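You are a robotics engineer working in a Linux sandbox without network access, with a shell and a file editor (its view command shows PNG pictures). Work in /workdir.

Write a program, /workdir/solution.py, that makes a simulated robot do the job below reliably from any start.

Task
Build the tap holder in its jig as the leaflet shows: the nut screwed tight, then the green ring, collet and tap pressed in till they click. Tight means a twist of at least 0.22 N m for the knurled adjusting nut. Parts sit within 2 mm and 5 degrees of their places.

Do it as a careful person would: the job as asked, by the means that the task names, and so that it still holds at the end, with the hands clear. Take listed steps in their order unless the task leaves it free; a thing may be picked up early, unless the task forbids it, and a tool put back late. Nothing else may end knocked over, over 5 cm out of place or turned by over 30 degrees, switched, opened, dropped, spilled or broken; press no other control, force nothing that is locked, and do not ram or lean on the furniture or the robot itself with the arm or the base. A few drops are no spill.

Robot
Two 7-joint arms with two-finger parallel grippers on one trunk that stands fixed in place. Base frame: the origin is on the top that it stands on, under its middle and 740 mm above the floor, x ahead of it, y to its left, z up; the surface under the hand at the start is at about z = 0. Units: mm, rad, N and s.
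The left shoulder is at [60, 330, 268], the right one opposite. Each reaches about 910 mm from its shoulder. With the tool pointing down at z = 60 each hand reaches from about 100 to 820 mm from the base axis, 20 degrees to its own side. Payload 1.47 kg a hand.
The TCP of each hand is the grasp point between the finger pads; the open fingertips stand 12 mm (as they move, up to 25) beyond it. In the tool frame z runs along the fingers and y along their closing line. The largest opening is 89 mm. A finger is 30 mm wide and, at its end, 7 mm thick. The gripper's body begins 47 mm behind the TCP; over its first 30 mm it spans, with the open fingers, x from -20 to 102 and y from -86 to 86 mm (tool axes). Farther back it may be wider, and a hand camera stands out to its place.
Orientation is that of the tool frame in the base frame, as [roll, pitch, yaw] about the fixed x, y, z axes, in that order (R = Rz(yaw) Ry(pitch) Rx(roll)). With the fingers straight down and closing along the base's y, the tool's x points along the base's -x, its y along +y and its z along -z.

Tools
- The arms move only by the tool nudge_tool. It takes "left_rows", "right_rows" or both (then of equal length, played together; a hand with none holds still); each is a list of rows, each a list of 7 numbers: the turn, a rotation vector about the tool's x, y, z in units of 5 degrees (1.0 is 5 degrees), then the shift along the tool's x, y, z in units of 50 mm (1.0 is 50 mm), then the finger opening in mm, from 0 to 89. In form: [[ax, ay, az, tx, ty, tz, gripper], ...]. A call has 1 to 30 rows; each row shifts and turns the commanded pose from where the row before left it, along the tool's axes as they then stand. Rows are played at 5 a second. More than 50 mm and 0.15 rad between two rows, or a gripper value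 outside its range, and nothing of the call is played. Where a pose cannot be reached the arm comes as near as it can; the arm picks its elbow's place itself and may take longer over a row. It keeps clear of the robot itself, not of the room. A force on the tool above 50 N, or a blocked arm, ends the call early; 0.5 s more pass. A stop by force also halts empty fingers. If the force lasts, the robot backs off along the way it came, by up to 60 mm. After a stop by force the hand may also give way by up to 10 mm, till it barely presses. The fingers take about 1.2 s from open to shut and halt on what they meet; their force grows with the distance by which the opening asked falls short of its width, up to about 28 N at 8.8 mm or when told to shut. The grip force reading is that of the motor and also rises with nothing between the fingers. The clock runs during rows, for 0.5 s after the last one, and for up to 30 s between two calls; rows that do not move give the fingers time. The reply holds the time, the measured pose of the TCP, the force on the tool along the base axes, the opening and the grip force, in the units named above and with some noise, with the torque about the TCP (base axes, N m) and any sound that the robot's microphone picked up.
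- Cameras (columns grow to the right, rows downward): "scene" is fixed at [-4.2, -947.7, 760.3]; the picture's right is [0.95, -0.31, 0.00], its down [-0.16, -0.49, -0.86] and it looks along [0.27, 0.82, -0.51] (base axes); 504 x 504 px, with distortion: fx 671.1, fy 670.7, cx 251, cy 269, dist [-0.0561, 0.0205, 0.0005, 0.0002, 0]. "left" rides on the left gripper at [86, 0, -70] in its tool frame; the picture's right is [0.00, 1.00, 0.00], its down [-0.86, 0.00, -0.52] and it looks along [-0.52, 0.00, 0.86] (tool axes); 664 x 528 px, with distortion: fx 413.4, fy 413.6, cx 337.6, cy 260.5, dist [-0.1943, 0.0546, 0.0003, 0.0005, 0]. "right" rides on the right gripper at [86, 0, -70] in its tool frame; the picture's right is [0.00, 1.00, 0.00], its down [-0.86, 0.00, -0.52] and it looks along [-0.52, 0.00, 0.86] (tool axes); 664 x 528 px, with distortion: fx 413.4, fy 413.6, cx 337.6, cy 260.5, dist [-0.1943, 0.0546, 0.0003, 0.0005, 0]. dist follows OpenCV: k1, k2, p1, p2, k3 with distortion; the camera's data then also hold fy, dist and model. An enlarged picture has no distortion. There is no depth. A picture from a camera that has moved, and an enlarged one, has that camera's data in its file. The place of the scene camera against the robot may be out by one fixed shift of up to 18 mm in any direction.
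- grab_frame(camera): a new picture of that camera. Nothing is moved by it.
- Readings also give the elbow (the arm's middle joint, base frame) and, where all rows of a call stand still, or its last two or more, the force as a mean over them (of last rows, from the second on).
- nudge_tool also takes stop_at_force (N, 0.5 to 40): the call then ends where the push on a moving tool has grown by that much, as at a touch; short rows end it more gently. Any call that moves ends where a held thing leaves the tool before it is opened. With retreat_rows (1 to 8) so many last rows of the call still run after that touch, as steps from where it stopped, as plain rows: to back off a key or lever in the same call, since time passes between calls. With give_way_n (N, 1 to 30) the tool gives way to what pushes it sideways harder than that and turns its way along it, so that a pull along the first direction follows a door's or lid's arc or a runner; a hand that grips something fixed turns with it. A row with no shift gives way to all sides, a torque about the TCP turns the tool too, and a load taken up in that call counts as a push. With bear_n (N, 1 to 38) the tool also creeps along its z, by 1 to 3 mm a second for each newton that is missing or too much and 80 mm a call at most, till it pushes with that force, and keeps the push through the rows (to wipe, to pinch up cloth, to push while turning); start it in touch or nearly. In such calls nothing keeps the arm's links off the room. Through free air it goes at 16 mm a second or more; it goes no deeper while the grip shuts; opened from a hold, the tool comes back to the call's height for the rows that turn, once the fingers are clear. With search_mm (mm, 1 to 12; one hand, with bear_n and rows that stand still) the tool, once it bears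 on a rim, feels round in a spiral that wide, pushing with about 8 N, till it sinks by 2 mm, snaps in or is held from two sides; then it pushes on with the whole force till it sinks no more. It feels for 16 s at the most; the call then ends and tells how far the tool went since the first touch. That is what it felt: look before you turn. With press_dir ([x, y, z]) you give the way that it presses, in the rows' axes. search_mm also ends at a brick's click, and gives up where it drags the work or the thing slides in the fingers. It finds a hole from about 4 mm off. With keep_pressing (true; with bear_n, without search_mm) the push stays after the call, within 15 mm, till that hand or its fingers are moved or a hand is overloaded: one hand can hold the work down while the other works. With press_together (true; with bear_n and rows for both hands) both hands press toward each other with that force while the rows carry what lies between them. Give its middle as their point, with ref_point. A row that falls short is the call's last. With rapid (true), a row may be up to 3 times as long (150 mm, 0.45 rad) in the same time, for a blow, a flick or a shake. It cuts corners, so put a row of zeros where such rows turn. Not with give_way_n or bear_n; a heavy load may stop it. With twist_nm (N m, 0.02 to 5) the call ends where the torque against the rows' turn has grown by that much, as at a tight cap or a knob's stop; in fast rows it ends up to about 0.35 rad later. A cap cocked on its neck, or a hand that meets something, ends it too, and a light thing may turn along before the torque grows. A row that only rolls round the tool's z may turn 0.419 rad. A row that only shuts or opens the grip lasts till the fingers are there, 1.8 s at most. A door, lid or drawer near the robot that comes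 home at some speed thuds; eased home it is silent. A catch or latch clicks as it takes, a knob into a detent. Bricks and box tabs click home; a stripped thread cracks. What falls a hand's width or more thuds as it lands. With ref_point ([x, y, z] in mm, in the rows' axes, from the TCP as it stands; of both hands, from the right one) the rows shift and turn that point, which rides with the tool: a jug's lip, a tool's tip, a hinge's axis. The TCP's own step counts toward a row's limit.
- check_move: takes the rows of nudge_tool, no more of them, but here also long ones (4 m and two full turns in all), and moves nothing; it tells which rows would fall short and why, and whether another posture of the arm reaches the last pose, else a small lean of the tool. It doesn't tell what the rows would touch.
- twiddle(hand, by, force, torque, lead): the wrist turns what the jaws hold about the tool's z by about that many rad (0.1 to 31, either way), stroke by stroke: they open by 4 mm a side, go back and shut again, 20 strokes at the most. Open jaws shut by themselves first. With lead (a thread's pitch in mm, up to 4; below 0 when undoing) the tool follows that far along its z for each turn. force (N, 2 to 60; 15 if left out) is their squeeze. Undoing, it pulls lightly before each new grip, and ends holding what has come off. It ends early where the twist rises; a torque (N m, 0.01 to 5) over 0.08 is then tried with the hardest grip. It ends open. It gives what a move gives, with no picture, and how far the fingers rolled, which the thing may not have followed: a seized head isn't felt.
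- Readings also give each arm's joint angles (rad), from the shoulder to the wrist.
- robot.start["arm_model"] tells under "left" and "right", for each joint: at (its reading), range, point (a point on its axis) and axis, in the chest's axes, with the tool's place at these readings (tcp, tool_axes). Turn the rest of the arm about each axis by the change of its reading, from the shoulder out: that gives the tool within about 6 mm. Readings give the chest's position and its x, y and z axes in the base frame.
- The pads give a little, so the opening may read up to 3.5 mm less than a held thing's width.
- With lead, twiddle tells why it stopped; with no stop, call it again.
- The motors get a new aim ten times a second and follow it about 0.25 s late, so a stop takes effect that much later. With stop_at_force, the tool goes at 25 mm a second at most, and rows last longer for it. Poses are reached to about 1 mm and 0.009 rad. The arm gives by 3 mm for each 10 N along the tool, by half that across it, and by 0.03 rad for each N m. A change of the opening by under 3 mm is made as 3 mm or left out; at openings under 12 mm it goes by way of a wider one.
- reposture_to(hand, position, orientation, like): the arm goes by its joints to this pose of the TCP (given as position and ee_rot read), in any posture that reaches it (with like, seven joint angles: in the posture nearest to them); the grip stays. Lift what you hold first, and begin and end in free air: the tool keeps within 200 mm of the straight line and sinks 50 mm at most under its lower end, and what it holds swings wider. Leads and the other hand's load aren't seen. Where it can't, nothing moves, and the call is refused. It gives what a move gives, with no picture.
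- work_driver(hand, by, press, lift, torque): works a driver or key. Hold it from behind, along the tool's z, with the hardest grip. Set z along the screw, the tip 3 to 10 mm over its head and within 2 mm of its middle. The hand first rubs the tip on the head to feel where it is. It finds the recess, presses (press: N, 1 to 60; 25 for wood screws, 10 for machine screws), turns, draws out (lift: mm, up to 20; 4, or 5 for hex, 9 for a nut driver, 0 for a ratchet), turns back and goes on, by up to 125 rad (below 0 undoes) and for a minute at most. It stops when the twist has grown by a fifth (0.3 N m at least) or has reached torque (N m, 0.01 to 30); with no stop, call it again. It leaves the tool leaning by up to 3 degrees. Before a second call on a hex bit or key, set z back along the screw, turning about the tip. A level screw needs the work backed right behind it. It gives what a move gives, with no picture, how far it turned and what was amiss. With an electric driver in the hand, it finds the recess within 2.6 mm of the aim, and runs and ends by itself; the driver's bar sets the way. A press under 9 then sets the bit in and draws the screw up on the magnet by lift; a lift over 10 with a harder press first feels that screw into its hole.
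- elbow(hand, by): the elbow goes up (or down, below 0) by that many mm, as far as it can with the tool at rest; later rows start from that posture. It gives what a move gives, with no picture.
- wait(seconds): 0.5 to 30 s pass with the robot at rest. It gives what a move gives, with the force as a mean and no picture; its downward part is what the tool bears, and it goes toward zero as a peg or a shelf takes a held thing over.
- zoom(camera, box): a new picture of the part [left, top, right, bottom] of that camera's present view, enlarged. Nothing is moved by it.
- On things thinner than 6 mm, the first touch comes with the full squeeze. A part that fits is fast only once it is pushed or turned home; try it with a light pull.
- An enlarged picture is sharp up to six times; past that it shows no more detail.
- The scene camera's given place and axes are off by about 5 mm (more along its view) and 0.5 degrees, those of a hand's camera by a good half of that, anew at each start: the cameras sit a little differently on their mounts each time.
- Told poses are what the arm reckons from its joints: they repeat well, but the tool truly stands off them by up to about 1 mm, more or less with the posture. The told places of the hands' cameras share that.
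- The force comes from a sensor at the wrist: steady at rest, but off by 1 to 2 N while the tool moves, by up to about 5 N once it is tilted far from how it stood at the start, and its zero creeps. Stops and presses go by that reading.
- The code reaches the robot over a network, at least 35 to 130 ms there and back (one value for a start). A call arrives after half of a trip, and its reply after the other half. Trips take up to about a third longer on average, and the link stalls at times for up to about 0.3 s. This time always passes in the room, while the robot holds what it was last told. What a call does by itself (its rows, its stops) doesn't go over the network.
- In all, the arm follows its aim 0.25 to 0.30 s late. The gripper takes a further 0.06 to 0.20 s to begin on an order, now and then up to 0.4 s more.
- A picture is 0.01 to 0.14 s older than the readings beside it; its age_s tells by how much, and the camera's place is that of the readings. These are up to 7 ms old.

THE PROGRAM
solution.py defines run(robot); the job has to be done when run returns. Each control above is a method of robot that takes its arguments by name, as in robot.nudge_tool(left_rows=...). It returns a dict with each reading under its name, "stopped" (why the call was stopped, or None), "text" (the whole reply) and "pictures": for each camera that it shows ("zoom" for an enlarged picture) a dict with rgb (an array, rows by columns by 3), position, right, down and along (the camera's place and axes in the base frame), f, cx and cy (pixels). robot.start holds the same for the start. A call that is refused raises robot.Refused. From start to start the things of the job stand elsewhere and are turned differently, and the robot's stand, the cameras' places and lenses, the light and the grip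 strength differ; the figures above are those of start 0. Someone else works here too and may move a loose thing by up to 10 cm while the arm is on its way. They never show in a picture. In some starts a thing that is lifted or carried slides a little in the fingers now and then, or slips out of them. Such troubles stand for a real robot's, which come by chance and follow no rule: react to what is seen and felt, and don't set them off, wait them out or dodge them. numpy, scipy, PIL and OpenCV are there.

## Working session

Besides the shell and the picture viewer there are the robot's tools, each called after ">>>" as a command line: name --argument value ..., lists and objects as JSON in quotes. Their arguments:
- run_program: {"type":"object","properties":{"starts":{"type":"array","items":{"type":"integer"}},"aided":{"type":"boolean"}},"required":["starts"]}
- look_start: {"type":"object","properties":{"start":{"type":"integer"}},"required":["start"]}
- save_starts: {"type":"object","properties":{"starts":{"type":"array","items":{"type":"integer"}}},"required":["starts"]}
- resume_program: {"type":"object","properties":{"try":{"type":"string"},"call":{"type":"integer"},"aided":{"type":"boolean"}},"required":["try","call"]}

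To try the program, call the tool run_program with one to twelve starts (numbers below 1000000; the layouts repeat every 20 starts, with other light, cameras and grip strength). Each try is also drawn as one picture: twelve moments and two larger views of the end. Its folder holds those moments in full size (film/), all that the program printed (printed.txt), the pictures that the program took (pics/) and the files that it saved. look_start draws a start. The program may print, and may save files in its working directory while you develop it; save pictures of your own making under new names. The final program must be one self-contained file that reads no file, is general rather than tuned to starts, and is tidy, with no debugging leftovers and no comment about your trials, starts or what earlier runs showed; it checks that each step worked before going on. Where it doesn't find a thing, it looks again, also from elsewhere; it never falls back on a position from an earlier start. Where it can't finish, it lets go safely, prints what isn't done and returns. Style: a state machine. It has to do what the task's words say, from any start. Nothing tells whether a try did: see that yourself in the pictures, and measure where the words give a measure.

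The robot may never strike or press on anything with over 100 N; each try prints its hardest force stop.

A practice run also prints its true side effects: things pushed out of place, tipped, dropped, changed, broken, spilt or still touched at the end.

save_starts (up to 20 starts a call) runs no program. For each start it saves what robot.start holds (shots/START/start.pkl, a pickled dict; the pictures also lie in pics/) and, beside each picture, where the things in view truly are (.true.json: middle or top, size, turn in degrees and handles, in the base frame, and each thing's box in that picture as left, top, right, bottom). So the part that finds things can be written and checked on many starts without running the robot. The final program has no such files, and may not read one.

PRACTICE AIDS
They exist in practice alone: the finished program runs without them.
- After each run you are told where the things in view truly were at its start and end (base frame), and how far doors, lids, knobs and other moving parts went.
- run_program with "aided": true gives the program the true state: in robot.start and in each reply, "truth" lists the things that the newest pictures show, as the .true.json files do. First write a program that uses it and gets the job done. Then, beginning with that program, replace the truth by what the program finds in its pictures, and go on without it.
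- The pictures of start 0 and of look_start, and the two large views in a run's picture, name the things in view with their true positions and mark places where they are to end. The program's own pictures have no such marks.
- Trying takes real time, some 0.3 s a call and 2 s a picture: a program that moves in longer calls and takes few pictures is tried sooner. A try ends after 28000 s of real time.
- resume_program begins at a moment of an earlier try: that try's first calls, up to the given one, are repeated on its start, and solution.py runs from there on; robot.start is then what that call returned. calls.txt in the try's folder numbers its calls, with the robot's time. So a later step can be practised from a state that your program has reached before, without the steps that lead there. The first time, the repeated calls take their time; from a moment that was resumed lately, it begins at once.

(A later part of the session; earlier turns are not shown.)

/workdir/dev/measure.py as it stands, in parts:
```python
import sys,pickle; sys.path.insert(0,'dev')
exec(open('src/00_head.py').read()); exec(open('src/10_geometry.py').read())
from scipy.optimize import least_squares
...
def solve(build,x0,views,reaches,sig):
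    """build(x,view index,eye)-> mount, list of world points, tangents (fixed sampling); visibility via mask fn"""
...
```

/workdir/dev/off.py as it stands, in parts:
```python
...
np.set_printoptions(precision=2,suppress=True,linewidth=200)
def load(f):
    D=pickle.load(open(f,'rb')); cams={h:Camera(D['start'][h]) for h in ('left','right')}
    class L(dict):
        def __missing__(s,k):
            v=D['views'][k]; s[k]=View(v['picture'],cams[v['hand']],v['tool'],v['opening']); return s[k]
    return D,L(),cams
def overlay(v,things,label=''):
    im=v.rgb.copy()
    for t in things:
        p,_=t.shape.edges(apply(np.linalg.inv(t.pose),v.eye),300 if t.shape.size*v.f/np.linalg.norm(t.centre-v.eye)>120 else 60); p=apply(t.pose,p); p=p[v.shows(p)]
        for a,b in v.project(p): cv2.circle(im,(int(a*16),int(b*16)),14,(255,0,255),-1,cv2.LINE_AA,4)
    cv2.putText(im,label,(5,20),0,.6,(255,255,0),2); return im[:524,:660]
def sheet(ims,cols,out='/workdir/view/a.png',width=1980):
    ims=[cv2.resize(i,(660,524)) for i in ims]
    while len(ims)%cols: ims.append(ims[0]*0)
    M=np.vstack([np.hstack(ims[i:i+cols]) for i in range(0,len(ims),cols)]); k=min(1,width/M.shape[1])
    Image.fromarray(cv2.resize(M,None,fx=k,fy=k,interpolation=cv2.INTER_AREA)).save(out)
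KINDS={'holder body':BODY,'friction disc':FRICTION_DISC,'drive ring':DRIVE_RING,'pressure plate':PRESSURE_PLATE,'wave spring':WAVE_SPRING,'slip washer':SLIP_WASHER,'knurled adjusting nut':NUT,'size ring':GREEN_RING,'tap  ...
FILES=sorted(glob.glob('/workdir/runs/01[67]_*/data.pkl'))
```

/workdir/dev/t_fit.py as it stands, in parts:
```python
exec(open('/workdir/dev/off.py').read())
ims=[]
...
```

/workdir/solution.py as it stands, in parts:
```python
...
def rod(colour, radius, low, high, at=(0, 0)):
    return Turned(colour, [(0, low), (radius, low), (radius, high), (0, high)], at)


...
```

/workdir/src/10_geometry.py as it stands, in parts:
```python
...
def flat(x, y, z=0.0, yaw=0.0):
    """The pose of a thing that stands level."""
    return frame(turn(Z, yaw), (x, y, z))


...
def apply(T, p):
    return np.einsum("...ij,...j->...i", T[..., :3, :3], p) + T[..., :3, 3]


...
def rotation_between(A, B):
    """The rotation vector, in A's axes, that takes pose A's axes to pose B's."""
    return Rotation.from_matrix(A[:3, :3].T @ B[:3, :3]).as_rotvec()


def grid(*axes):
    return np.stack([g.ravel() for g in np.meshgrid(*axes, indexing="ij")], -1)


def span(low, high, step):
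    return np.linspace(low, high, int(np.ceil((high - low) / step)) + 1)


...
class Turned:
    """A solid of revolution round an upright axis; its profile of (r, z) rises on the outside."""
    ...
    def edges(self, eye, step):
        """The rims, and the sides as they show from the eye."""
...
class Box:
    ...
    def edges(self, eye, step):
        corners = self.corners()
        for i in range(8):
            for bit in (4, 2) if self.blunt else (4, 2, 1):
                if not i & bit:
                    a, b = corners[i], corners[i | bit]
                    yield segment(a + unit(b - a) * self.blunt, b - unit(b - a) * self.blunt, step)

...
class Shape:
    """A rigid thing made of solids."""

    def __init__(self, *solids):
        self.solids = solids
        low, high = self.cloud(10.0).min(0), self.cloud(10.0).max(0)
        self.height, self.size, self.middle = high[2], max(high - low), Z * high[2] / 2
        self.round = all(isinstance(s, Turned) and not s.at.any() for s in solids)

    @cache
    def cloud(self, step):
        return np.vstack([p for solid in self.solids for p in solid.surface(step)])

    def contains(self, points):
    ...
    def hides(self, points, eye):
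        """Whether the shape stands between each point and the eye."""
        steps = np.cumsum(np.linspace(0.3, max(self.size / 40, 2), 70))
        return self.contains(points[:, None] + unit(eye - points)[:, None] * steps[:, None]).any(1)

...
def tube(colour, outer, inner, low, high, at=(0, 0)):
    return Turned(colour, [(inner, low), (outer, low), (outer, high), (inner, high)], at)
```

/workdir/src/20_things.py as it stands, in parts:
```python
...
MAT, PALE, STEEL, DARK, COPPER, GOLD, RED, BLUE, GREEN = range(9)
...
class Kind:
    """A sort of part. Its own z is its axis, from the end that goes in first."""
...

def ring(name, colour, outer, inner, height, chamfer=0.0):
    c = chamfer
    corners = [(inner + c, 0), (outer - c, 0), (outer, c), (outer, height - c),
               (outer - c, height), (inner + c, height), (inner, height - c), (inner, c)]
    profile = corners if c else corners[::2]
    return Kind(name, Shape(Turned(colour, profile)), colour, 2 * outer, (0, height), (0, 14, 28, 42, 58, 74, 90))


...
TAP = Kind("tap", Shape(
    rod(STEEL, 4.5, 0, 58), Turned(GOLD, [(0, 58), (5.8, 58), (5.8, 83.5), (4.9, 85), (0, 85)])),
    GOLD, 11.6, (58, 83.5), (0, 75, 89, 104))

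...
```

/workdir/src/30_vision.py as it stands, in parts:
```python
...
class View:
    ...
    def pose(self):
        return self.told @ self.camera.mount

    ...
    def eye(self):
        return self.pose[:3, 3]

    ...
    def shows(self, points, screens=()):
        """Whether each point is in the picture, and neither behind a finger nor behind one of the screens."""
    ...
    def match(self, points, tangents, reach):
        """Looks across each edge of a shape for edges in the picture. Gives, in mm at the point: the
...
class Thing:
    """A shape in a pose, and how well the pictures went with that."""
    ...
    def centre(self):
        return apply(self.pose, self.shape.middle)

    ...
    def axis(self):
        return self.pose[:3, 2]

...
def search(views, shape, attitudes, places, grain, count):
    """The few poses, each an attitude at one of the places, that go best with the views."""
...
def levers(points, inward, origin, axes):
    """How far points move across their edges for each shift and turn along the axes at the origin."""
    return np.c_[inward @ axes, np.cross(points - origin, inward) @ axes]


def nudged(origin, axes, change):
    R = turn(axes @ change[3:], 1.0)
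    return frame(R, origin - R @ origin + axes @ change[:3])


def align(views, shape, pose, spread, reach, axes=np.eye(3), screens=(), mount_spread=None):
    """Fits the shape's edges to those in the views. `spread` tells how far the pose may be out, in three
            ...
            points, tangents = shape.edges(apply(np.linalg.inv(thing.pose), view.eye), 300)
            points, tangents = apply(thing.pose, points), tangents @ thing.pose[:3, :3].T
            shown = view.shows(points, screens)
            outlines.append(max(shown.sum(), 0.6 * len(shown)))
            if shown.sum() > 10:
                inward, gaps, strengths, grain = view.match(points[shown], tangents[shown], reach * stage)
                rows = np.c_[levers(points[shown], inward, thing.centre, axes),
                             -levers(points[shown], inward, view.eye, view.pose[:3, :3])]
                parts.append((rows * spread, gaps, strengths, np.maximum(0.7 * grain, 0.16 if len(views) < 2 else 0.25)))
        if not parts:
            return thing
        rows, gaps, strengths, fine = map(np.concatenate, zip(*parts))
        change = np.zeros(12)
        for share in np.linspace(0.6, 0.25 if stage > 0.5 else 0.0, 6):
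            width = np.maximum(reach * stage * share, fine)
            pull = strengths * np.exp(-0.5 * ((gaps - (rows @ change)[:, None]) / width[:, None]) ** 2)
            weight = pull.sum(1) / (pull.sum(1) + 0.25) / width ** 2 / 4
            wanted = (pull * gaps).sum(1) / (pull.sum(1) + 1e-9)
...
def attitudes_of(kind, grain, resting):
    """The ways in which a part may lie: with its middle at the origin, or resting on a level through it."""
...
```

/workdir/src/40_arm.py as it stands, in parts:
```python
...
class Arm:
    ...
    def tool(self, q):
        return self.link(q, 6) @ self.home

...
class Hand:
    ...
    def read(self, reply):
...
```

View /workdir/view/a.png

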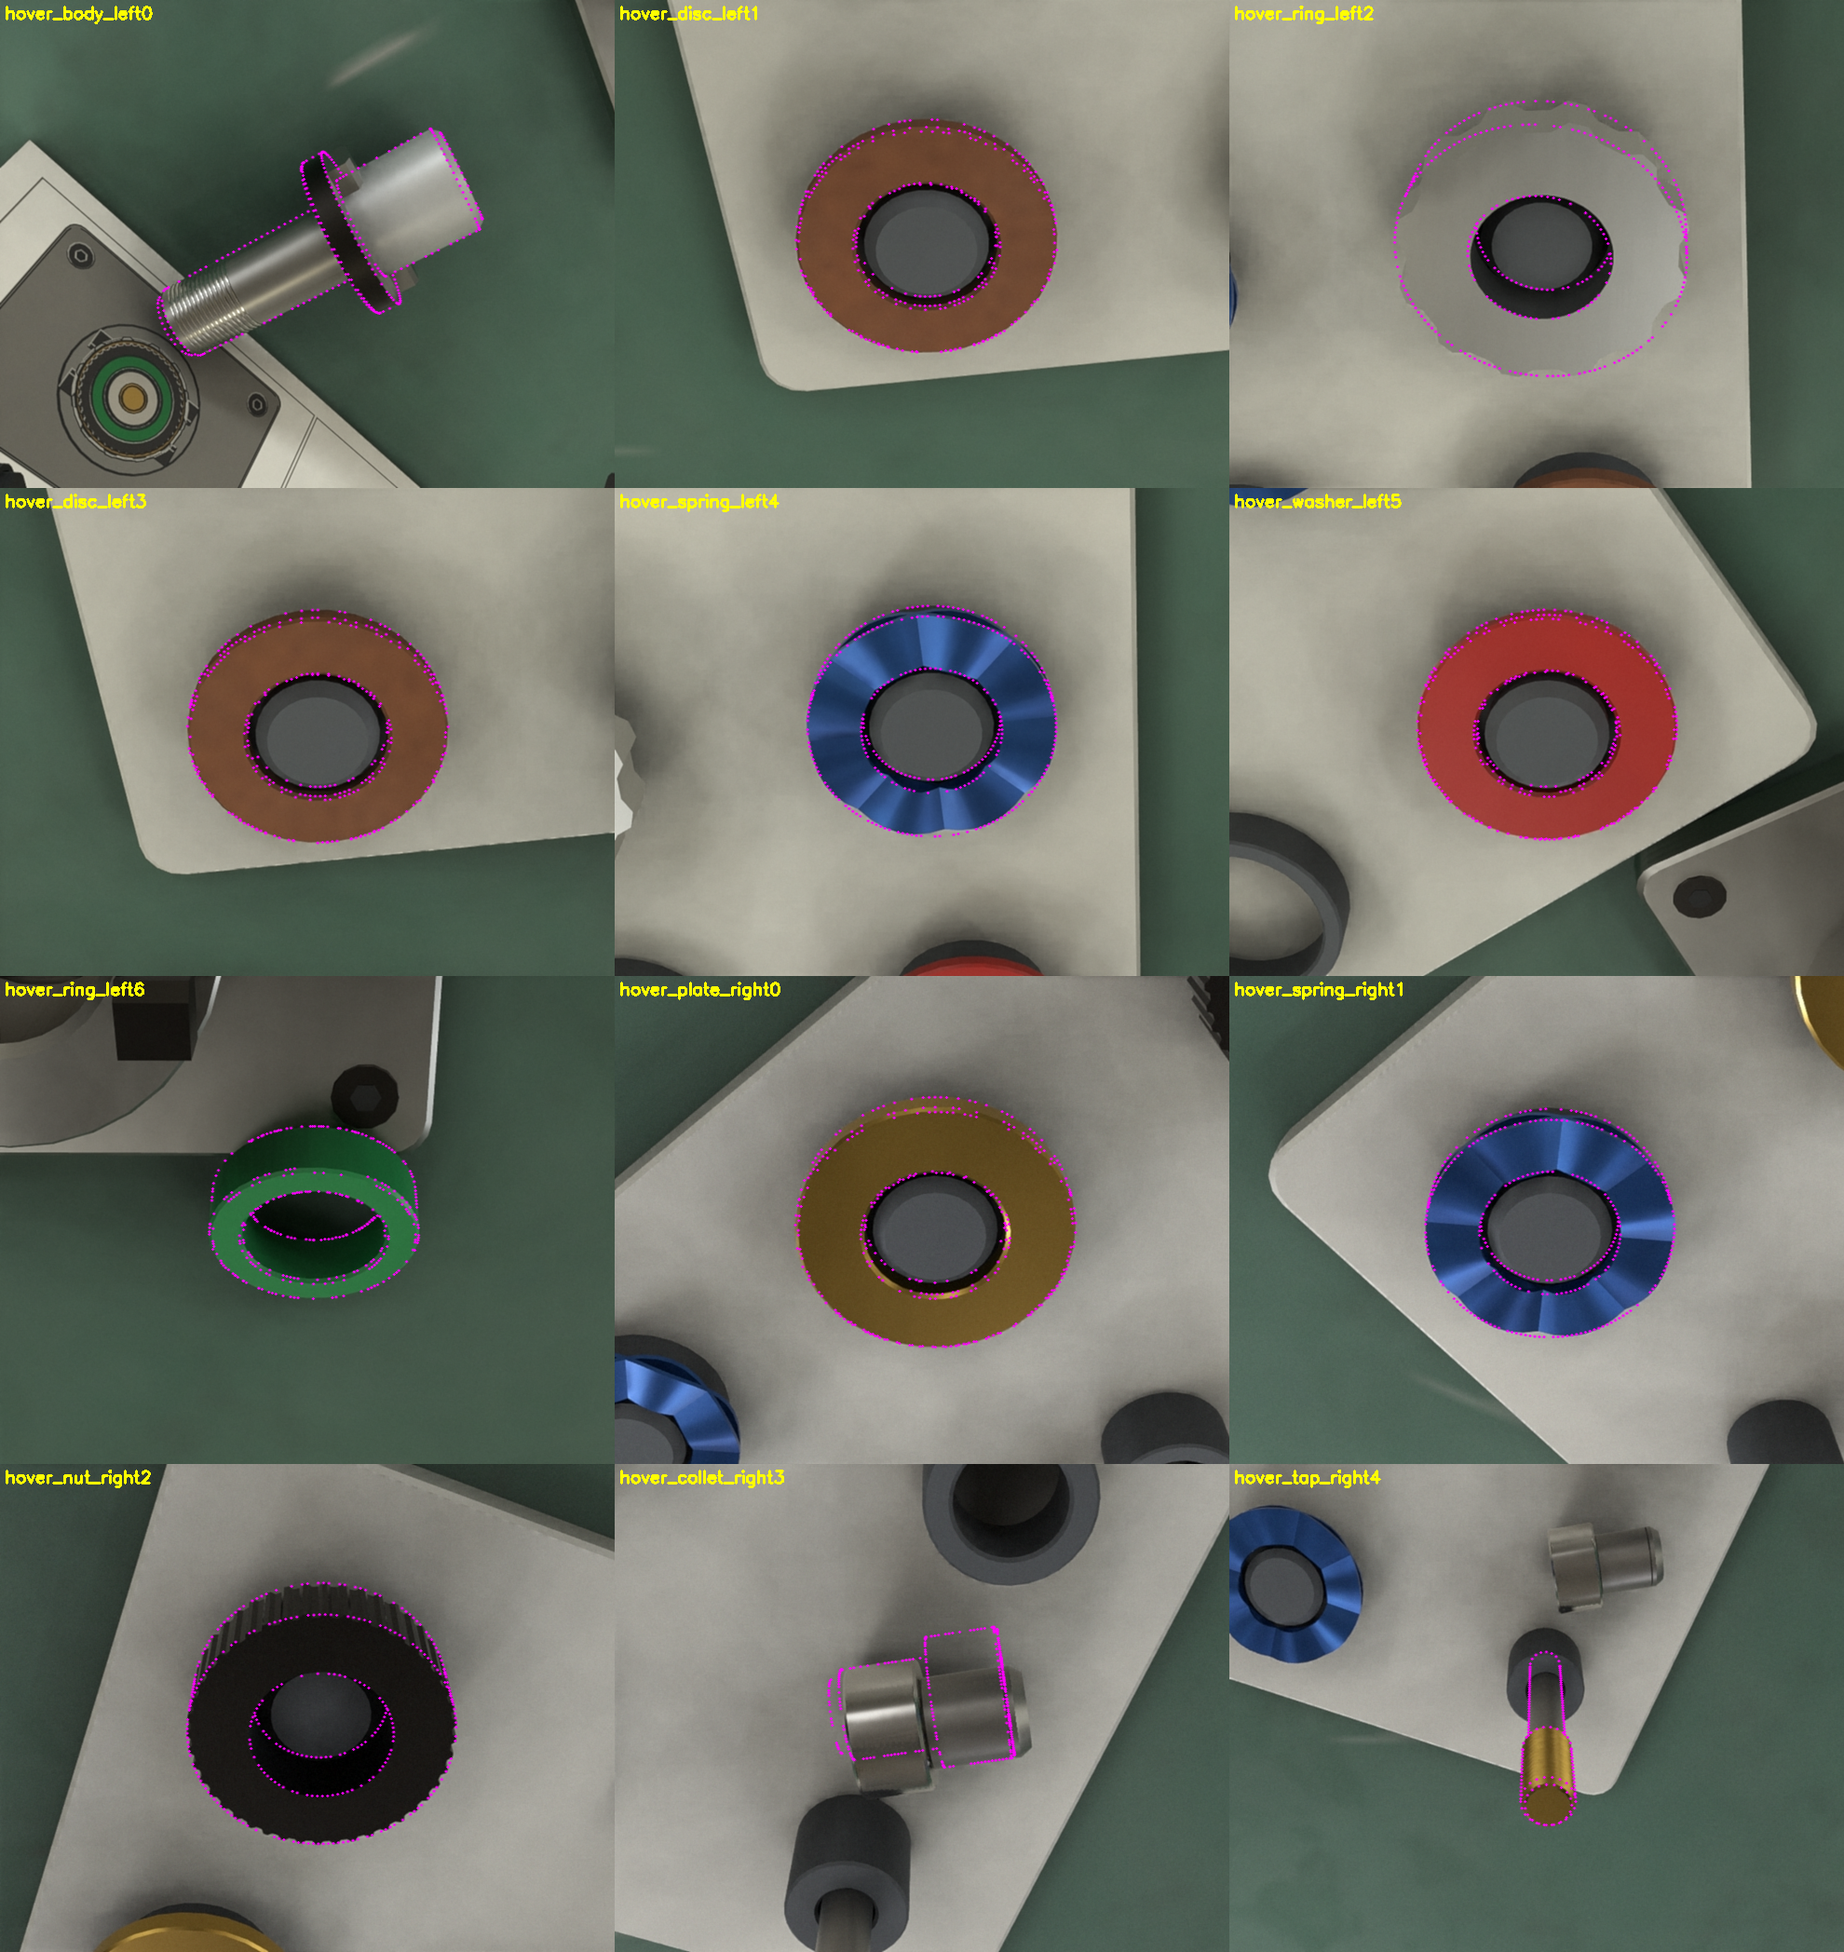

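```bash
cd /workdir && cat > dev/t_cal.py <<'E'
exec(open('/workdir/dev/off.py').read())
out={}
Z0={'friction disc':20,'pressure plate':20,'slip washer':20,'knurled adjusting nut':20}
for f in FILES:
    D,V,cams=load(f)
    names={}
    for t in D['truth']: names.setdefault(t['name'],[]).append(t['centre'])
    print(f[18:25],{k:v for k,v in names.items() if len(v)>(2 if k in('friction disc','wave spring','tap box') else 1)})
    for h,cam in cams.items():
        T=[t for t in D['truth'] if t['name'] in Z0 and t['tilt']==0 and t['foot_top_z'][0]==20]
        vs=[V[k] for k,v in D['views'].items() if v['hand']==h and (k.startswith('near') or k.startswith('hover') or k.startswith('tile'))]
        for it,reach in enumerate((8,5,3,1.5,1,1)):
            A=np.diag(1/np.r_[[4]*3,[.015]*3]**2); b=np.zeros(6)
            for v in vs:
                for t in T:
                    th=Thing(KINDS[t['name']].shape,flat(*t['centre'][:2],20))
                    if not v.shows(th.centre[None])[0]: continue
                    p,tg=th.shape.edges(v.eye-th.pose[:3,3],200); p=apply(th.pose,p); s=v.shows(p); p,tg=p[s],tg[s]
                    if len(p)<20: continue
                    inw,g,st,gr=v.match(p,tg,reach); J=-levers(p,inw,v.eye,v.pose[:3,:3]); w=np.maximum(reach*.5,gr)
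                    pull=st*np.exp(-.5*(g/w[:,None])**2); W=pull.sum(1)/(pull.sum(1)+.25)/w**2/4; want=(pull*g).sum(1)/(pull.sum(1)+1e-9)
                    A+=J.T@(J*W[:,None]); b+=J.T@(W*want)
            for _ in range(1):
                c=np.linalg.solve(A,b)*(1.5 if it<4 else 1); cam.mount=cam.mount@nudged(np.zeros(3),np.eye(3),c)
        print('  ',h,cam.mount[:3,3],np.degrees(rotation_between(np.eye(4),cam.mount)),c*[1,1,1,57,57,57])
        out[f,h]=cam.mount
pickle.dump(out,open('/workdir/dev/mounts.pkl','wb'))
E
time python3 dev/t_cal.py
```

```text
start40 {}
   left [-1.37  1.28 -0.9 ] [ 0.29 -0.05 -0.07] [-0.01  0.    0.01  0.    0.    0.  ]
   right [-2.15 -2.13 -0.57] [0.07 0.04 0.19] [-0.01 -0.01  0.   -0.    0.    0.  ]
start41 {}
   left [-3.96  1.19 -0.13] [-0.08  0.52 -0.06] [ 0.01  0.    0.01  0.   -0.   -0.  ]
   right [ 0.52 -3.82 -0.84] [-0.3   0.31 -0.03] [ 0.01  0.01 -0.01  0.   -0.   -0.  ]
start42 {}
   left [ 1.67  1.8  -2.19] [-0.13 -0.14  0.04] [ 0.    0.01  0.03  0.   -0.   -0.  ]
   right [1.89 0.66 2.48] [-0.34  0.08 -0.09] [-0.    0.02  0.05  0.    0.   -0.  ]
start45 {}
   left [-1.41 -2.38 -5.07] [-0.08  0.1   0.06] [ 0.01  0.    0.03 -0.   -0.    0.  ]
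   right [-1.22 -0.01 -1.31] [-0.21  0.21 -0.11] [-0.   -0.    0.05  0.    0.   -0.  ]
start47 {}
   left [0.92 1.33 2.78] [-0.03  0.18 -0.32] [ 0.02 -0.01  0.02 -0.   -0.    0.  ]
   right [-2.88 -4.77  4.04] [-0.16 -0.02  0.01] [ 0.03  0.03  0.07  0.   -0.   -0.  ]
start53 {}
   left [-2.83  0.05  1.07] [ 0.35 -0.11  0.12] [-0.    0.01  0.02  0.   -0.   -0.  ]
   right [-1.38 -0.98 -2.59] [-0.03 -0.15  0.06] [ 0.01 -0.01  0.   -0.   -0.    0.  ]
start54 {}
   left [ 0.82 -0.55 -2.34] [-0.03 -0.07  0.17] [-0.01 -0.02  0.02 -0.    0.    0.  ]
   right [-0.8  -1.94 -0.95] [-0.22  0.2   0.25] [-0.    0.01  0.01  0.   -0.    0.01]
start56 {}
   left [ 0.62  0.29 -1.74] [0.14 0.22 0.2 ] [ 0.   -0.    0.01  0.    0.   -0.  ]
   right [-2.75 -2.26 -5.67] [-0.45  0.32 -0.03] [-0.01  0.01  0.03  0.    0.   -0.  ]
start58 {}
   left [-1.87 -0.39  4.09] [ 0.45  0.03 -0.13] [-0.    0.    0.02  0.    0.   -0.  ]
   right [-2.6   3.01  1.56] [-0.03  0.07  0.07] [-0.01  0.01  0.02  0.    0.    0.  ]
real	0m13.805s
user	0m12.956s
sys	0m0.752s
```

```bash
cd /workdir && python3 - <<'E'
import re
s=open('src/10_geometry.py').read()
s=s.replace('''    """A rigid thing made of solids."""

    def __init__(self, *solids):
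        self.solids = solids
''','''    """A rigid thing made of solids; its true edges stray from theirs by about `rough`."""

    def __init__(self, *solids, rough=0.16):
        self.solids, self.rough = solids, rough
''')
open('src/10_geometry.py','w').write(s)
s=open('src/30_vision.py').read()
s=s.replace('''                parts.append((rows * spread, gaps, strengths, np.maximum(0.7 * grain, 0.16 if len(views) < 2 else 0.25)))
''','''                fine = np.maximum(0.7 * grain, shape.rough + 0.09 * (len(views) > 1))
                parts.append((rows * spread, gaps, strengths, fine))
''')
open('src/30_vision.py','w').write(s)
s=open('src/20_things.py').read()
s=s.replace('def ring(name, colour, outer, inner, height, chamfer=0.0):','def ring(name, colour, outer, inner, height, chamfer=0.0, rough=0.16):').replace('Shape(Turned(colour, profile)), colour','Shape(Turned(colour, profile), rough=rough), colour')
open('src/20_things.py','w').write(s)
s=open('dev/off.py').read()
s=s.replace("    class L(dict):","    for h in cams: cams[h].mount=MOUNTS.get((f,h),np.eye(4))\n    class L(dict):").replace("def load(f):","MOUNTS=pickle.load(open('/workdir/dev/mounts.pkl','rb'))\ndef load(f):")
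s+='''
def true_pose(t):
    k=KINDS[t['name']]; c=np.array(t['centre'],float); H=k.shape.height
    if t['tilt']==0: return flat(c[0],c[1],t['foot_top_z'][0])
def samples(name):
    for f in FILES:
        D,V,cams=load(f)
        for k,d in D['views'].items():
            if k.startswith('hover') and 'fine'+k[5:] in D['views']:
                tr=min((t for t in D['truth'] if t['name'] in KINDS and t['name'].split()[-1]==k.split('_')[1]),key=lambda t:np.linalg.norm(d['tool'][:2,3]-t['centre'][:2]))
                if tr['name']==name: yield f[23:25],tr,V[k],V['fine'+k[5:]],V['near'+k[5:]]
'''
open('dev/off.py','w').write(s)
E
cat > dev/t_s.py <<'E'
exec(open('/workdir/dev/off.py').read())
ims=[]
for n in sys.argv[1:]:
  for s,tr,hv,fv,nv in list(samples(n))[1:5]: ims+=[overlay(hv,[],s),overlay(fv,[],s)]
sheet(ims,4)
E
python3 dev/t_s.py 'drive ring' 'wave spring'
```

```text
(no output)
```

View /workdir/view/a.png

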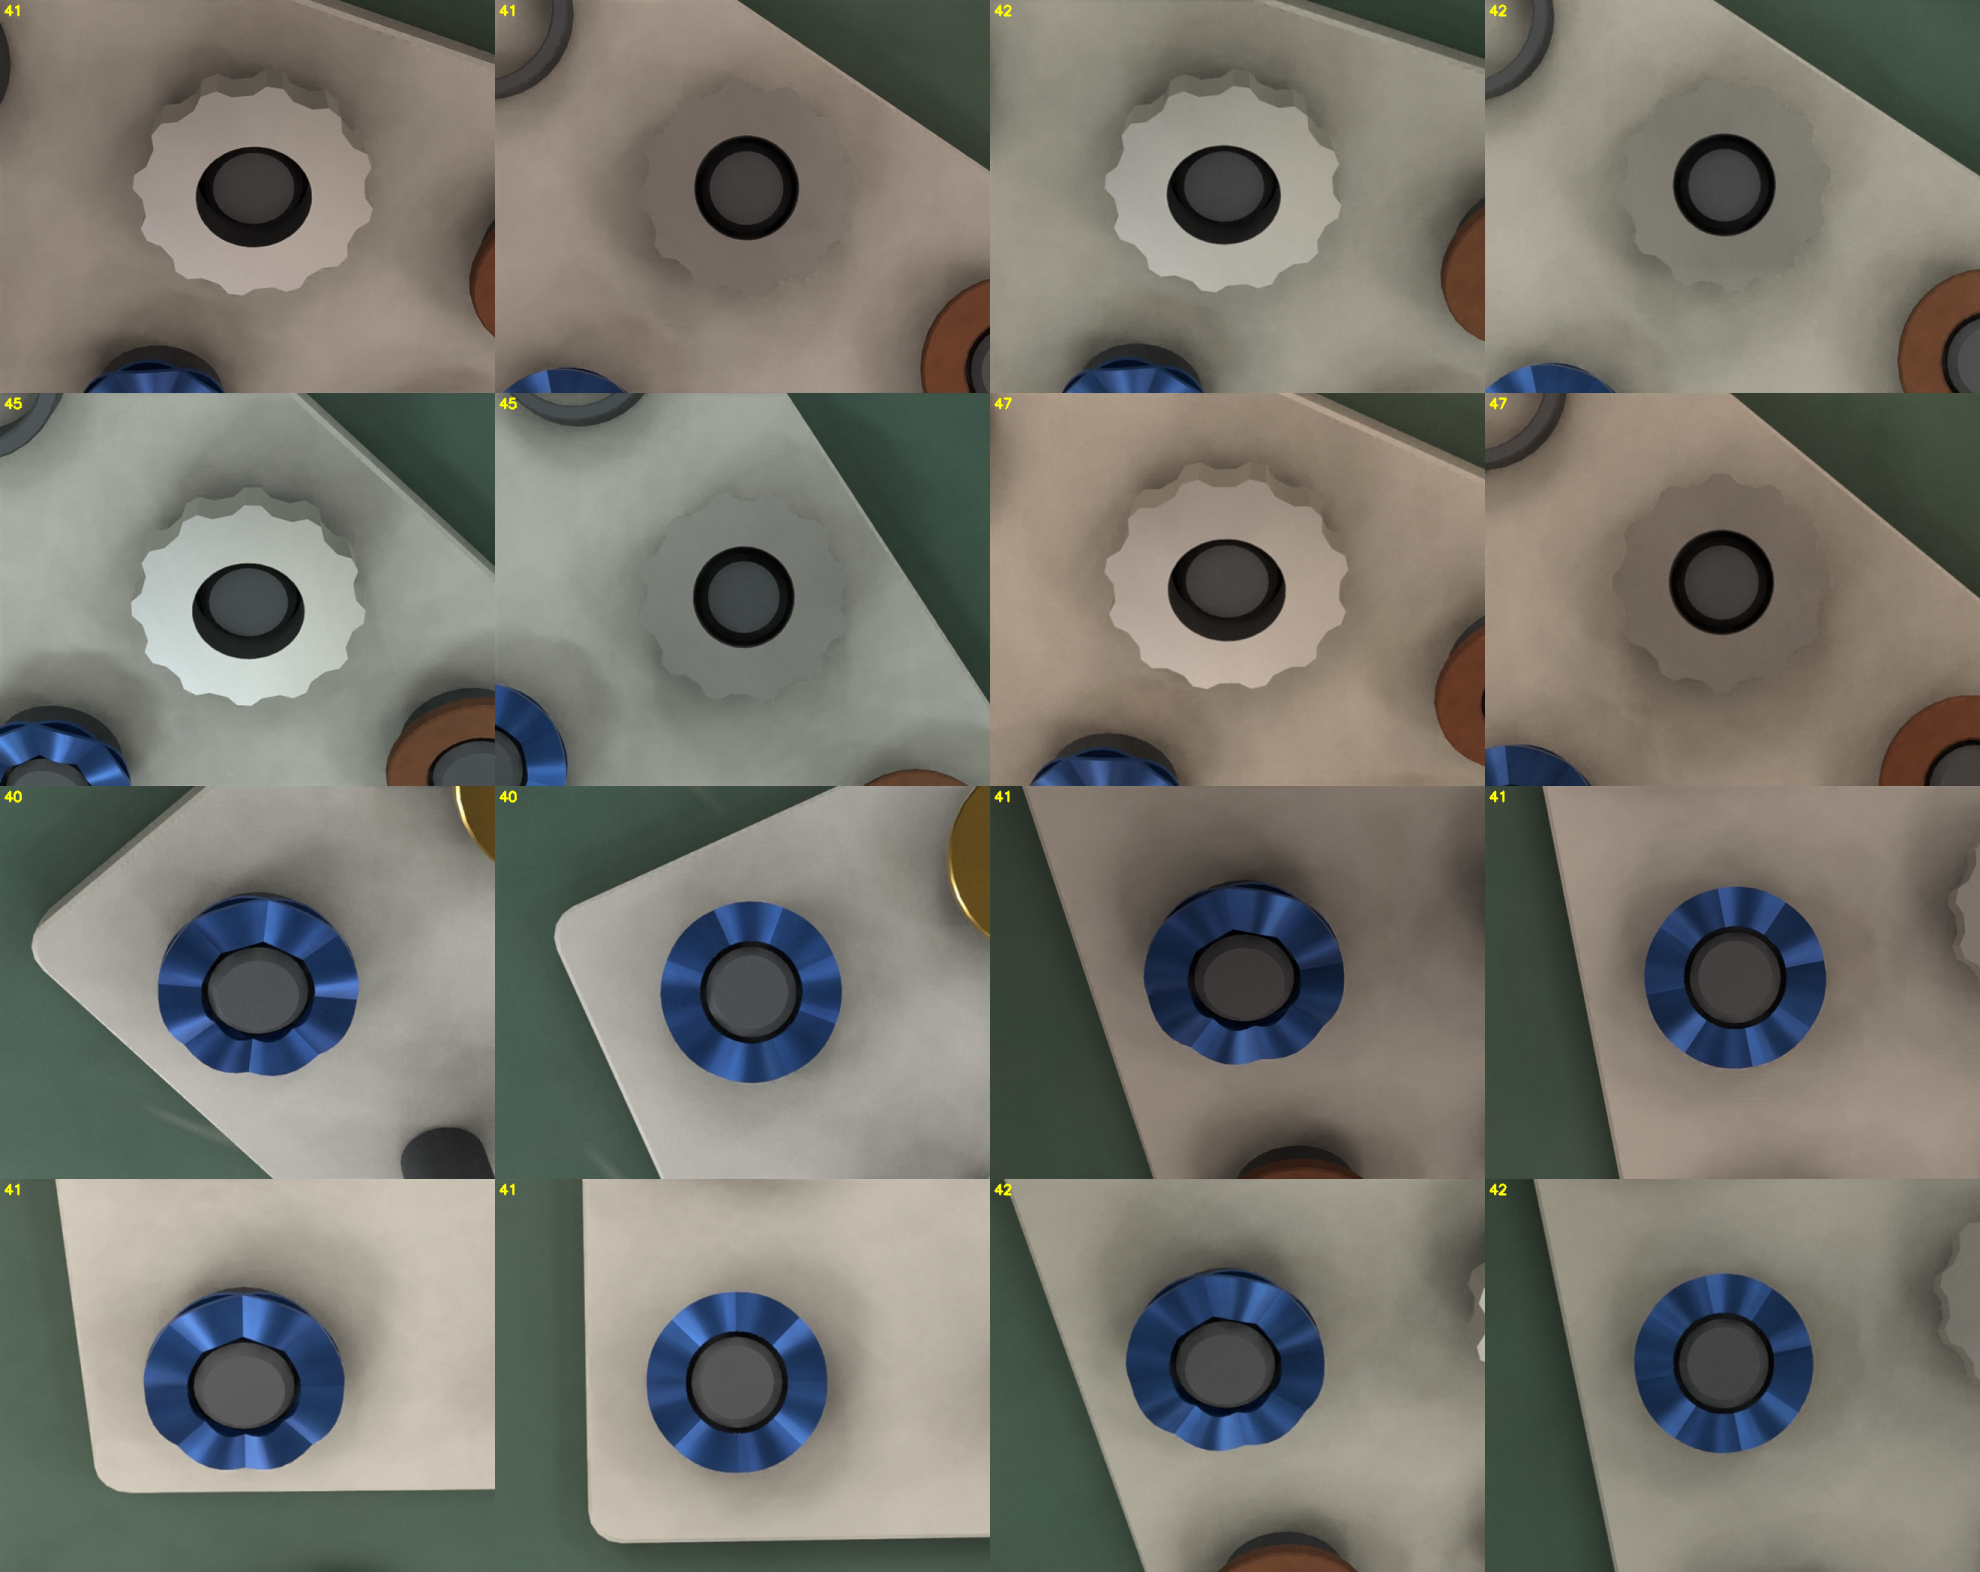

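```bash
cd /workdir && cat > dev/t_dim.py <<'E'
exec(open('/workdir/dev/off.py').read())
# linearised fit of profile parameters, poses free (two views each)
def tube_(c,rough):
    return lambda p: Shape(Turned(STEEL,[(p[1],p[3]),(p[0],p[3]),(p[0],p[2]),(p[1],p[2])] if not c else
        [(p[1]+p[4],0),(p[0]-p[3],0),(p[0],p[3]),(p[0],p[2]-p[3]),(p[0]-p[3],p[2]),(p[1]+p[4],p[2]),(p[1],p[2]-p[4]),(p[1],p[4])]),rough=rough)
M={'friction disc':(tube_(1,.16),[22,11.9,4,.5,.5]),'slip washer':(tube_(1,.16),[22,11.9,3,.5,.5]),'pressure plate':(tube_(1,.16),[23.4,11.9,5,.55,.55]),
'size ring':(tube_(1,.16),[17.5,11.9,10,.55,.55]),'drive ring':(tube_(0,.45),[23.7,11.9,9.2,0]),'wave spring':(tube_(0,.35),[21,11.9,4.3,.7]),'knurled adjusting nut':(tube_(0,.2),[21.8,11.7,12,0]),
'machine tap':(lambda p:Shape(rod(STEEL,p[0],0,p[1]),Turned(GOLD,[(0,p[1]),(p[2],p[1]),(p[2],p[3]),(p[4],p[5]),(0,p[5])])),[4.5,58,5.8,83.5,4.9,85])}
for name in sys.argv[1:]:
    make,p=M[name]; p=np.array(p,float); S=[s for s in samples(name) if s[1]['tilt']==0][:10]
    scr=[Thing(Shape(tube(STEEL,11,5.6,10,31.5) if 'tap' in name else rod(STEEL,10.3,10,25 if 'size' not in name else 10.1)),flat(*s[1]['centre'][:2])) for s in S]
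    sh=make(p); P=[align([s[2],s[3]],sh,true_pose(s[1]),[1,1,.3,.003,.003,0],2,screens=[c]).pose for s,c in zip(S,scr)]
    def score(p):
        sh=make(p); tot=0
        for s,T,c in zip(S,P,scr):
            for v in s[2:4]:
                pts,tg=map(np.vstack,zip(*(e for so in sh.solids for e in so.edges(apply(np.linalg.inv(T),v.eye),1.5))))
                seen=~sh.hides(pts,apply(np.linalg.inv(T),v.eye)); pts=apply(T,pts[seen]); tg=tg[seen]@T[:3,:3].T; m=v.shows(pts,[c])
                _,g,st,gr=v.match(pts[m],tg[m],.8); tot+=(st*np.exp(-.5*(g/sh.rough)**2)).max(1).mean()
        return tot/len(S)/2
    b=score(p); print(name,'start',p,b)
    for rnd,step in enumerate((.2,.1,.05)):
        for i in range(len(p)):
            for d in (step,-step):
                while True:
                    q=p.copy(); q[i]+=d; s=score(q)
                    if s>b+1e-4: p,b=q,s
                    else: break
        sh=make(p); P=[align([s[2],s[3]],sh,T,[1,1,.1,.003,.003,0],1,screens=[c]).pose for s,T,c in zip(S,P,scr)]; b=score(p)
    E=[];E2=[]
    for s,T,c in zip(S,P,scr):
        t=align([s[2]],sh,T,[3,3,3,.05,.05,0],2,screens=[c]); E.append(np.r_[(t.centre-apply(T,sh.middle))@s[2].tool[:3,:3],np.degrees(t.axis@s[2].tool[:3,:2]),t.outline]); E2.append(T[:3,3]-true_pose(s[1])[:3,3])
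    print('  fit',p,'%.2f'%b,'vs truth',np.mean(E2,0),np.std(E2,0),'\n  single',np.mean(E,0),np.std(E,0))
E
(python3 dev/t_dim.py 'friction disc' 'slip washer' 'pressure plate' 'size ring' > /tmp/a.txt 2>&1 &  python3 dev/t_dim.py 'drive ring' 'wave spring' 'knurled adjusting nut' 'machine tap' > /tmp/b.txt 2>&1; wait); cat /tmp/a.txt /tmp/b.txt
```

```text
friction disc start [22.  11.9  4.   0.5  0.5] 0.6308207448979454
  fit [22.   11.95  3.8   0.15  0.6 ] 0.70 vs truth [ 0.04  0.14 -0.14] [0.33 0.29 0.52] 
  single [-0.01 -0.14 -0.06 -0.71  0.27  0.84] [0.31 0.26 0.42 0.42 0.31 0.02]
slip washer start [22.  11.9  3.   0.5  0.5] 0.6080537273633445
  fit [21.9  11.9   2.85  0.1   0.65] 0.69 vs truth [-0.24 -0.21  0.12] [0.45 0.26 0.36] 
  single [-0.01 -0.22 -0.14 -0.91  0.15  0.83] [0.25 0.21 0.36 0.42 0.26 0.02]
pressure plate start [23.4  11.9   5.    0.55  0.55] 0.6105353456519089
  fit [23.45 11.9   4.8   0.4   0.7 ] 0.67 vs truth [ 0.04 -0.11 -0.18] [0.22 0.37 0.43] 
  single [ 0.23 -0.07 -0.37 -0.28 -0.13  0.86] [0.24 0.14 0.34 0.24 0.16 0.03]
size ring start [17.5  11.9  10.    0.55  0.55] 0.6031422609307048
  fit [17.5  11.95  9.65  0.45  0.65] 0.67 vs truth [ 0.15  0.23 -0.56] [0.24 0.09 0.27] 
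  single [ 0.1  -0.09 -0.13  0.45 -0.    0.84] [0.23 0.03 0.35 0.22 0.28 0.05]
drive ring start [23.7 11.9  9.2  0. ] 0.4764630272697708
  fit [24.65 11.95  9.1   0.55] 0.55 vs truth [ 0.08 -0.2   0.04] [0.23 0.49 0.12] 
  single [-0.02 -0.07  0.19 -0.76  0.2   0.57] [0.28 0.21 0.5  0.5  0.14 0.04]
wave spring start [21.  11.9  4.3  0.7] 0.8504760790282555
  fit [21.  11.9  4.1  1.4] 0.86 vs truth [ 0.07 -0.07 -0.2 ] [0.38 0.34 0.36] 
  single [-0.05 -0.08  0.12  0.88 -0.03  0.92] [0.31 0.19 0.4  0.23 0.21 0.01]
knurled adjusting nut start [21.8 11.7 12.   0. ] 0.4275443041950417
  fit [22.1  11.95 12.   -0.05] 0.55 vs truth [ 0.    0.08 -0.22] [0.38 0.24 0.21] 
  single [-0.11 -0.02  0.23  0.   -0.16  0.71] [0.25 0.07 0.35 0.47 0.39 0.03]
machine tap start [ 4.5 58.   5.8 83.5  4.9 85. ] 0.616411209135241
  fit [ 4.55 57.8   5.9  82.95  4.9  85.  ] 0.68 vs truth [-0.18 -0.1  -0.19] [0.46 0.32 0.08] 
  single [-0.2  -0.    0.26  0.15 -0.1   0.82] [0.19 0.01 0.7  0.62 0.25 0.03]
```

```bash
cd /workdir && python3 - <<'E'
s=open('src/20_things.py').read()
a=s.index('def ring('); b=s.index('BODY = ')
s=s[:a]+'''def ring(name, colour, outer, top, chamfer=0.0, bottom=0.0, rough=0.16):
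    inner, c = 11.95, chamfer
    corners = [(inner + c, bottom), (outer - c, bottom), (outer, bottom + c), (outer, top - c),
               (outer - c, top), (inner + c, top), (inner, top - c), (inner, bottom + c)]
    shape = Shape(Turned(colour, corners if c else corners[::2]), rough=rough)
    return Kind(name, shape, colour, 2 * outer, (0, top + bottom), (0, 14, 28, 42, 58, 74, 90))


FRICTION_DISC = ring("friction disc", COPPER, 22.0, 3.9, chamfer=0.5)
DRIVE_RING = ring("drive ring", STEEL, 24.5, 9.1, rough=0.45)
PRESSURE_PLATE = ring("pressure plate", GOLD, 23.45, 4.9, chamfer=0.55)
WAVE_SPRING = ring("wave spring", BLUE, 21.0, 4.1, bottom=1.2, rough=0.3)
SLIP_WASHER = ring("slip washer", RED, 21.95, 2.9, chamfer=0.5)
NUT = ring("adjusting nut", DARK, 22.1, 12.0, rough=0.2)
GREEN_RING = ring("green ring", GREEN, 17.5, 9.8, chamfer=0.55)
'''+s[b:]
s=s.replace("rod(STEEL, 4.5, 0, 58), Turned(GOLD, [(0, 58), (5.8, 58), (5.8, 83.5), (4.9, 85), (0, 85)])","rod(STEEL, 4.55, 0, 57.9), Turned(GOLD, [(0, 57.9), (5.9, 57.9), (5.9, 83), (4.9, 85), (0, 85)])").replace("GOLD, 11.6, (58, 83.5)","GOLD, 11.8, (58, 83)")
open('src/20_things.py','w').write(s)
E
cat > dev/t_s2.py <<'E'
exec(open('/workdir/dev/off.py').read())
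ims=[]
for n in sys.argv[1:]:
  kind=KINDS[n]
  for s,tr,hv,fv,nv in list(samples(n)):
    c=np.array(tr['centre']); places=c+grid(span(-6,6,1.5),span(-6,6,1.5),[0])
    P=search([hv,fv],kind.shape,attitudes_of(kind,1.5,False),places,2,6)
    fits=sorted((align([hv,fv],kind.shape,p,[3,3,3,.15,.15,.15],2.5) for p in P),key=lambda f:-f.quality); b=fits[0]
    one=align([hv],kind.shape,b.pose,[3,3,3,.05,.05,.05],2)
    print(s,c,tr['tilt'],b.centre-c,b.axis,np.array([f.outline for f in fits]),(one.centre-b.centre)@hv.tool[:3,:3])
    ims+=[overlay(hv,[b],s),overlay(fv,[b],s)]
sheet(ims[:16],4)
E
python3 dev/t_s2.py 'tap collet' 'holder body'
```

```text
40 [ 358. -205.   21.] 90 [ 0.21  0.04 -0.21] [-0.99 -0.17  0.01] [0.61 0.28 0.28 0.27 0.2  0.22] [ 0.24 -0.38 -0.31]
41 [ 204. -352.   11.] 90 [-0.29 -0.17 -0.97] [ 0.44 -0.9   0.01] [0.7  0.32 0.26 0.25 0.23 0.24] [ 0.87  0.02 -1.65]
42 [ 303. -431.   20.] 77 [-0.48 -0.43 -0.08] [ 0.64 -0.74  0.21] [0.79 0.34 0.38 0.37 0.32 0.25] [-1.11 -0.42  2.42]
45 [ 365. -365.   11.] 90 [-0.63  0.25 -0.94] [-0.95  0.31  0.01] [0.55 0.31 0.26 0.19 0.21 0.16] [ 0.58 -0.24 -1.06]
47 [ 453. -193.   11.] 90 [-0.01 -0.96 -1.67] [ 0.29 -0.96  0.02] [0.71 0.36 0.34 0.28 0.22 0.26] [ 0.6  -0.07 -1.08]
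53 [ 206. -369.   11.] 90 [ 0.41  0.71 -1.39] [0.89 0.46 0.02] [0.71 0.43 0.42 0.37 0.31 0.32] [ 0.5   0.05 -0.9 ]
54 [ 329. -320.   11.] 90 [ 0.55 -0.13  0.05] [0.86 0.52 0.  ] [0.72 0.37 0.31 0.27 0.29 0.28] [ 0.07  0.06 -0.21]
56 [456. -15.  11.] 90 [ 0.61 -0.92 -0.15] [ 0.86 -0.51  0.01] [0.7  0.4  0.32 0.31 0.28 0.19] [-0.48  0.08  0.73]
58 [ 324. -338.   11.] 90 [ 0.04 -0.42 -0.33] [-0.89 -0.46  0.02] [0.67 0.39 0.34 0.29 0.27 0.27] [ 0.3  -0.24 -0.35]
40 [489. 120.  24.] 90 [ 0.64  0.56 -0.18] [ 1.   -0.01  0.01] [0.69 0.21 0.16 0.16 0.14 0.18] [ 0.5  -0.08 -0.84]
41 [217. -25.  48.] 0 [-0.28 -0.41 -0.36] [ 0. -0.  1.] [0.77 0.27 0.17 0.17 0.17 0.15] [ 0.45 -0.04 -0.96]
42 [137. 107.  48.] 0 [ 0.2  -0.65 -0.16] [-0.  0.  1.] [0.74 0.26 0.17 0.18 0.17 0.17] [-0.02 -0.14  0.11]
45 [211. -32.  48.] 0 [-0.34  0.07 -0.29] [-0. -0.  1.] [0.71 0.25 0.15 0.14 0.14 0.13] [ 0.09  0.08 -0.06]
47 [486.  84.  22.] 103 [-0.8  -0.82 -0.98] [ 0.97 -0.04 -0.23] [0.65 0.23 0.2  0.13 0.11 0.14] [ 0.16  0.22 -0.33]
53 [151. 111.  48.] 0 [0.19 0.75 0.14] [ 0. -0.  1.] [0.83 0.32 0.24 0.2  0.2  0.21] [ 0.05  0.14 -0.03]
54 [204. 376.  48.] 0 [-0.73 -0.11  0.55] [-0.  0.  1.] [0.8  0.3  0.2  0.16 0.16 0.18] [-0.31  0.08  0.78]
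56 [247. 388.  48.] 0 [-0.09  0.07  0.03] [0. 0. 1.] [0.78 0.27 0.14 0.16 0.15 0.13] [-0.1  -0.02  0.33]
58 [236. -39.  48.] 0 [ 0.28 -0.08 -0.  ] [-0. -0.  1.] [0.78 0.28 0.19 0.17 0.18 0.16] [ 0.09  0.03 -0.07]
```

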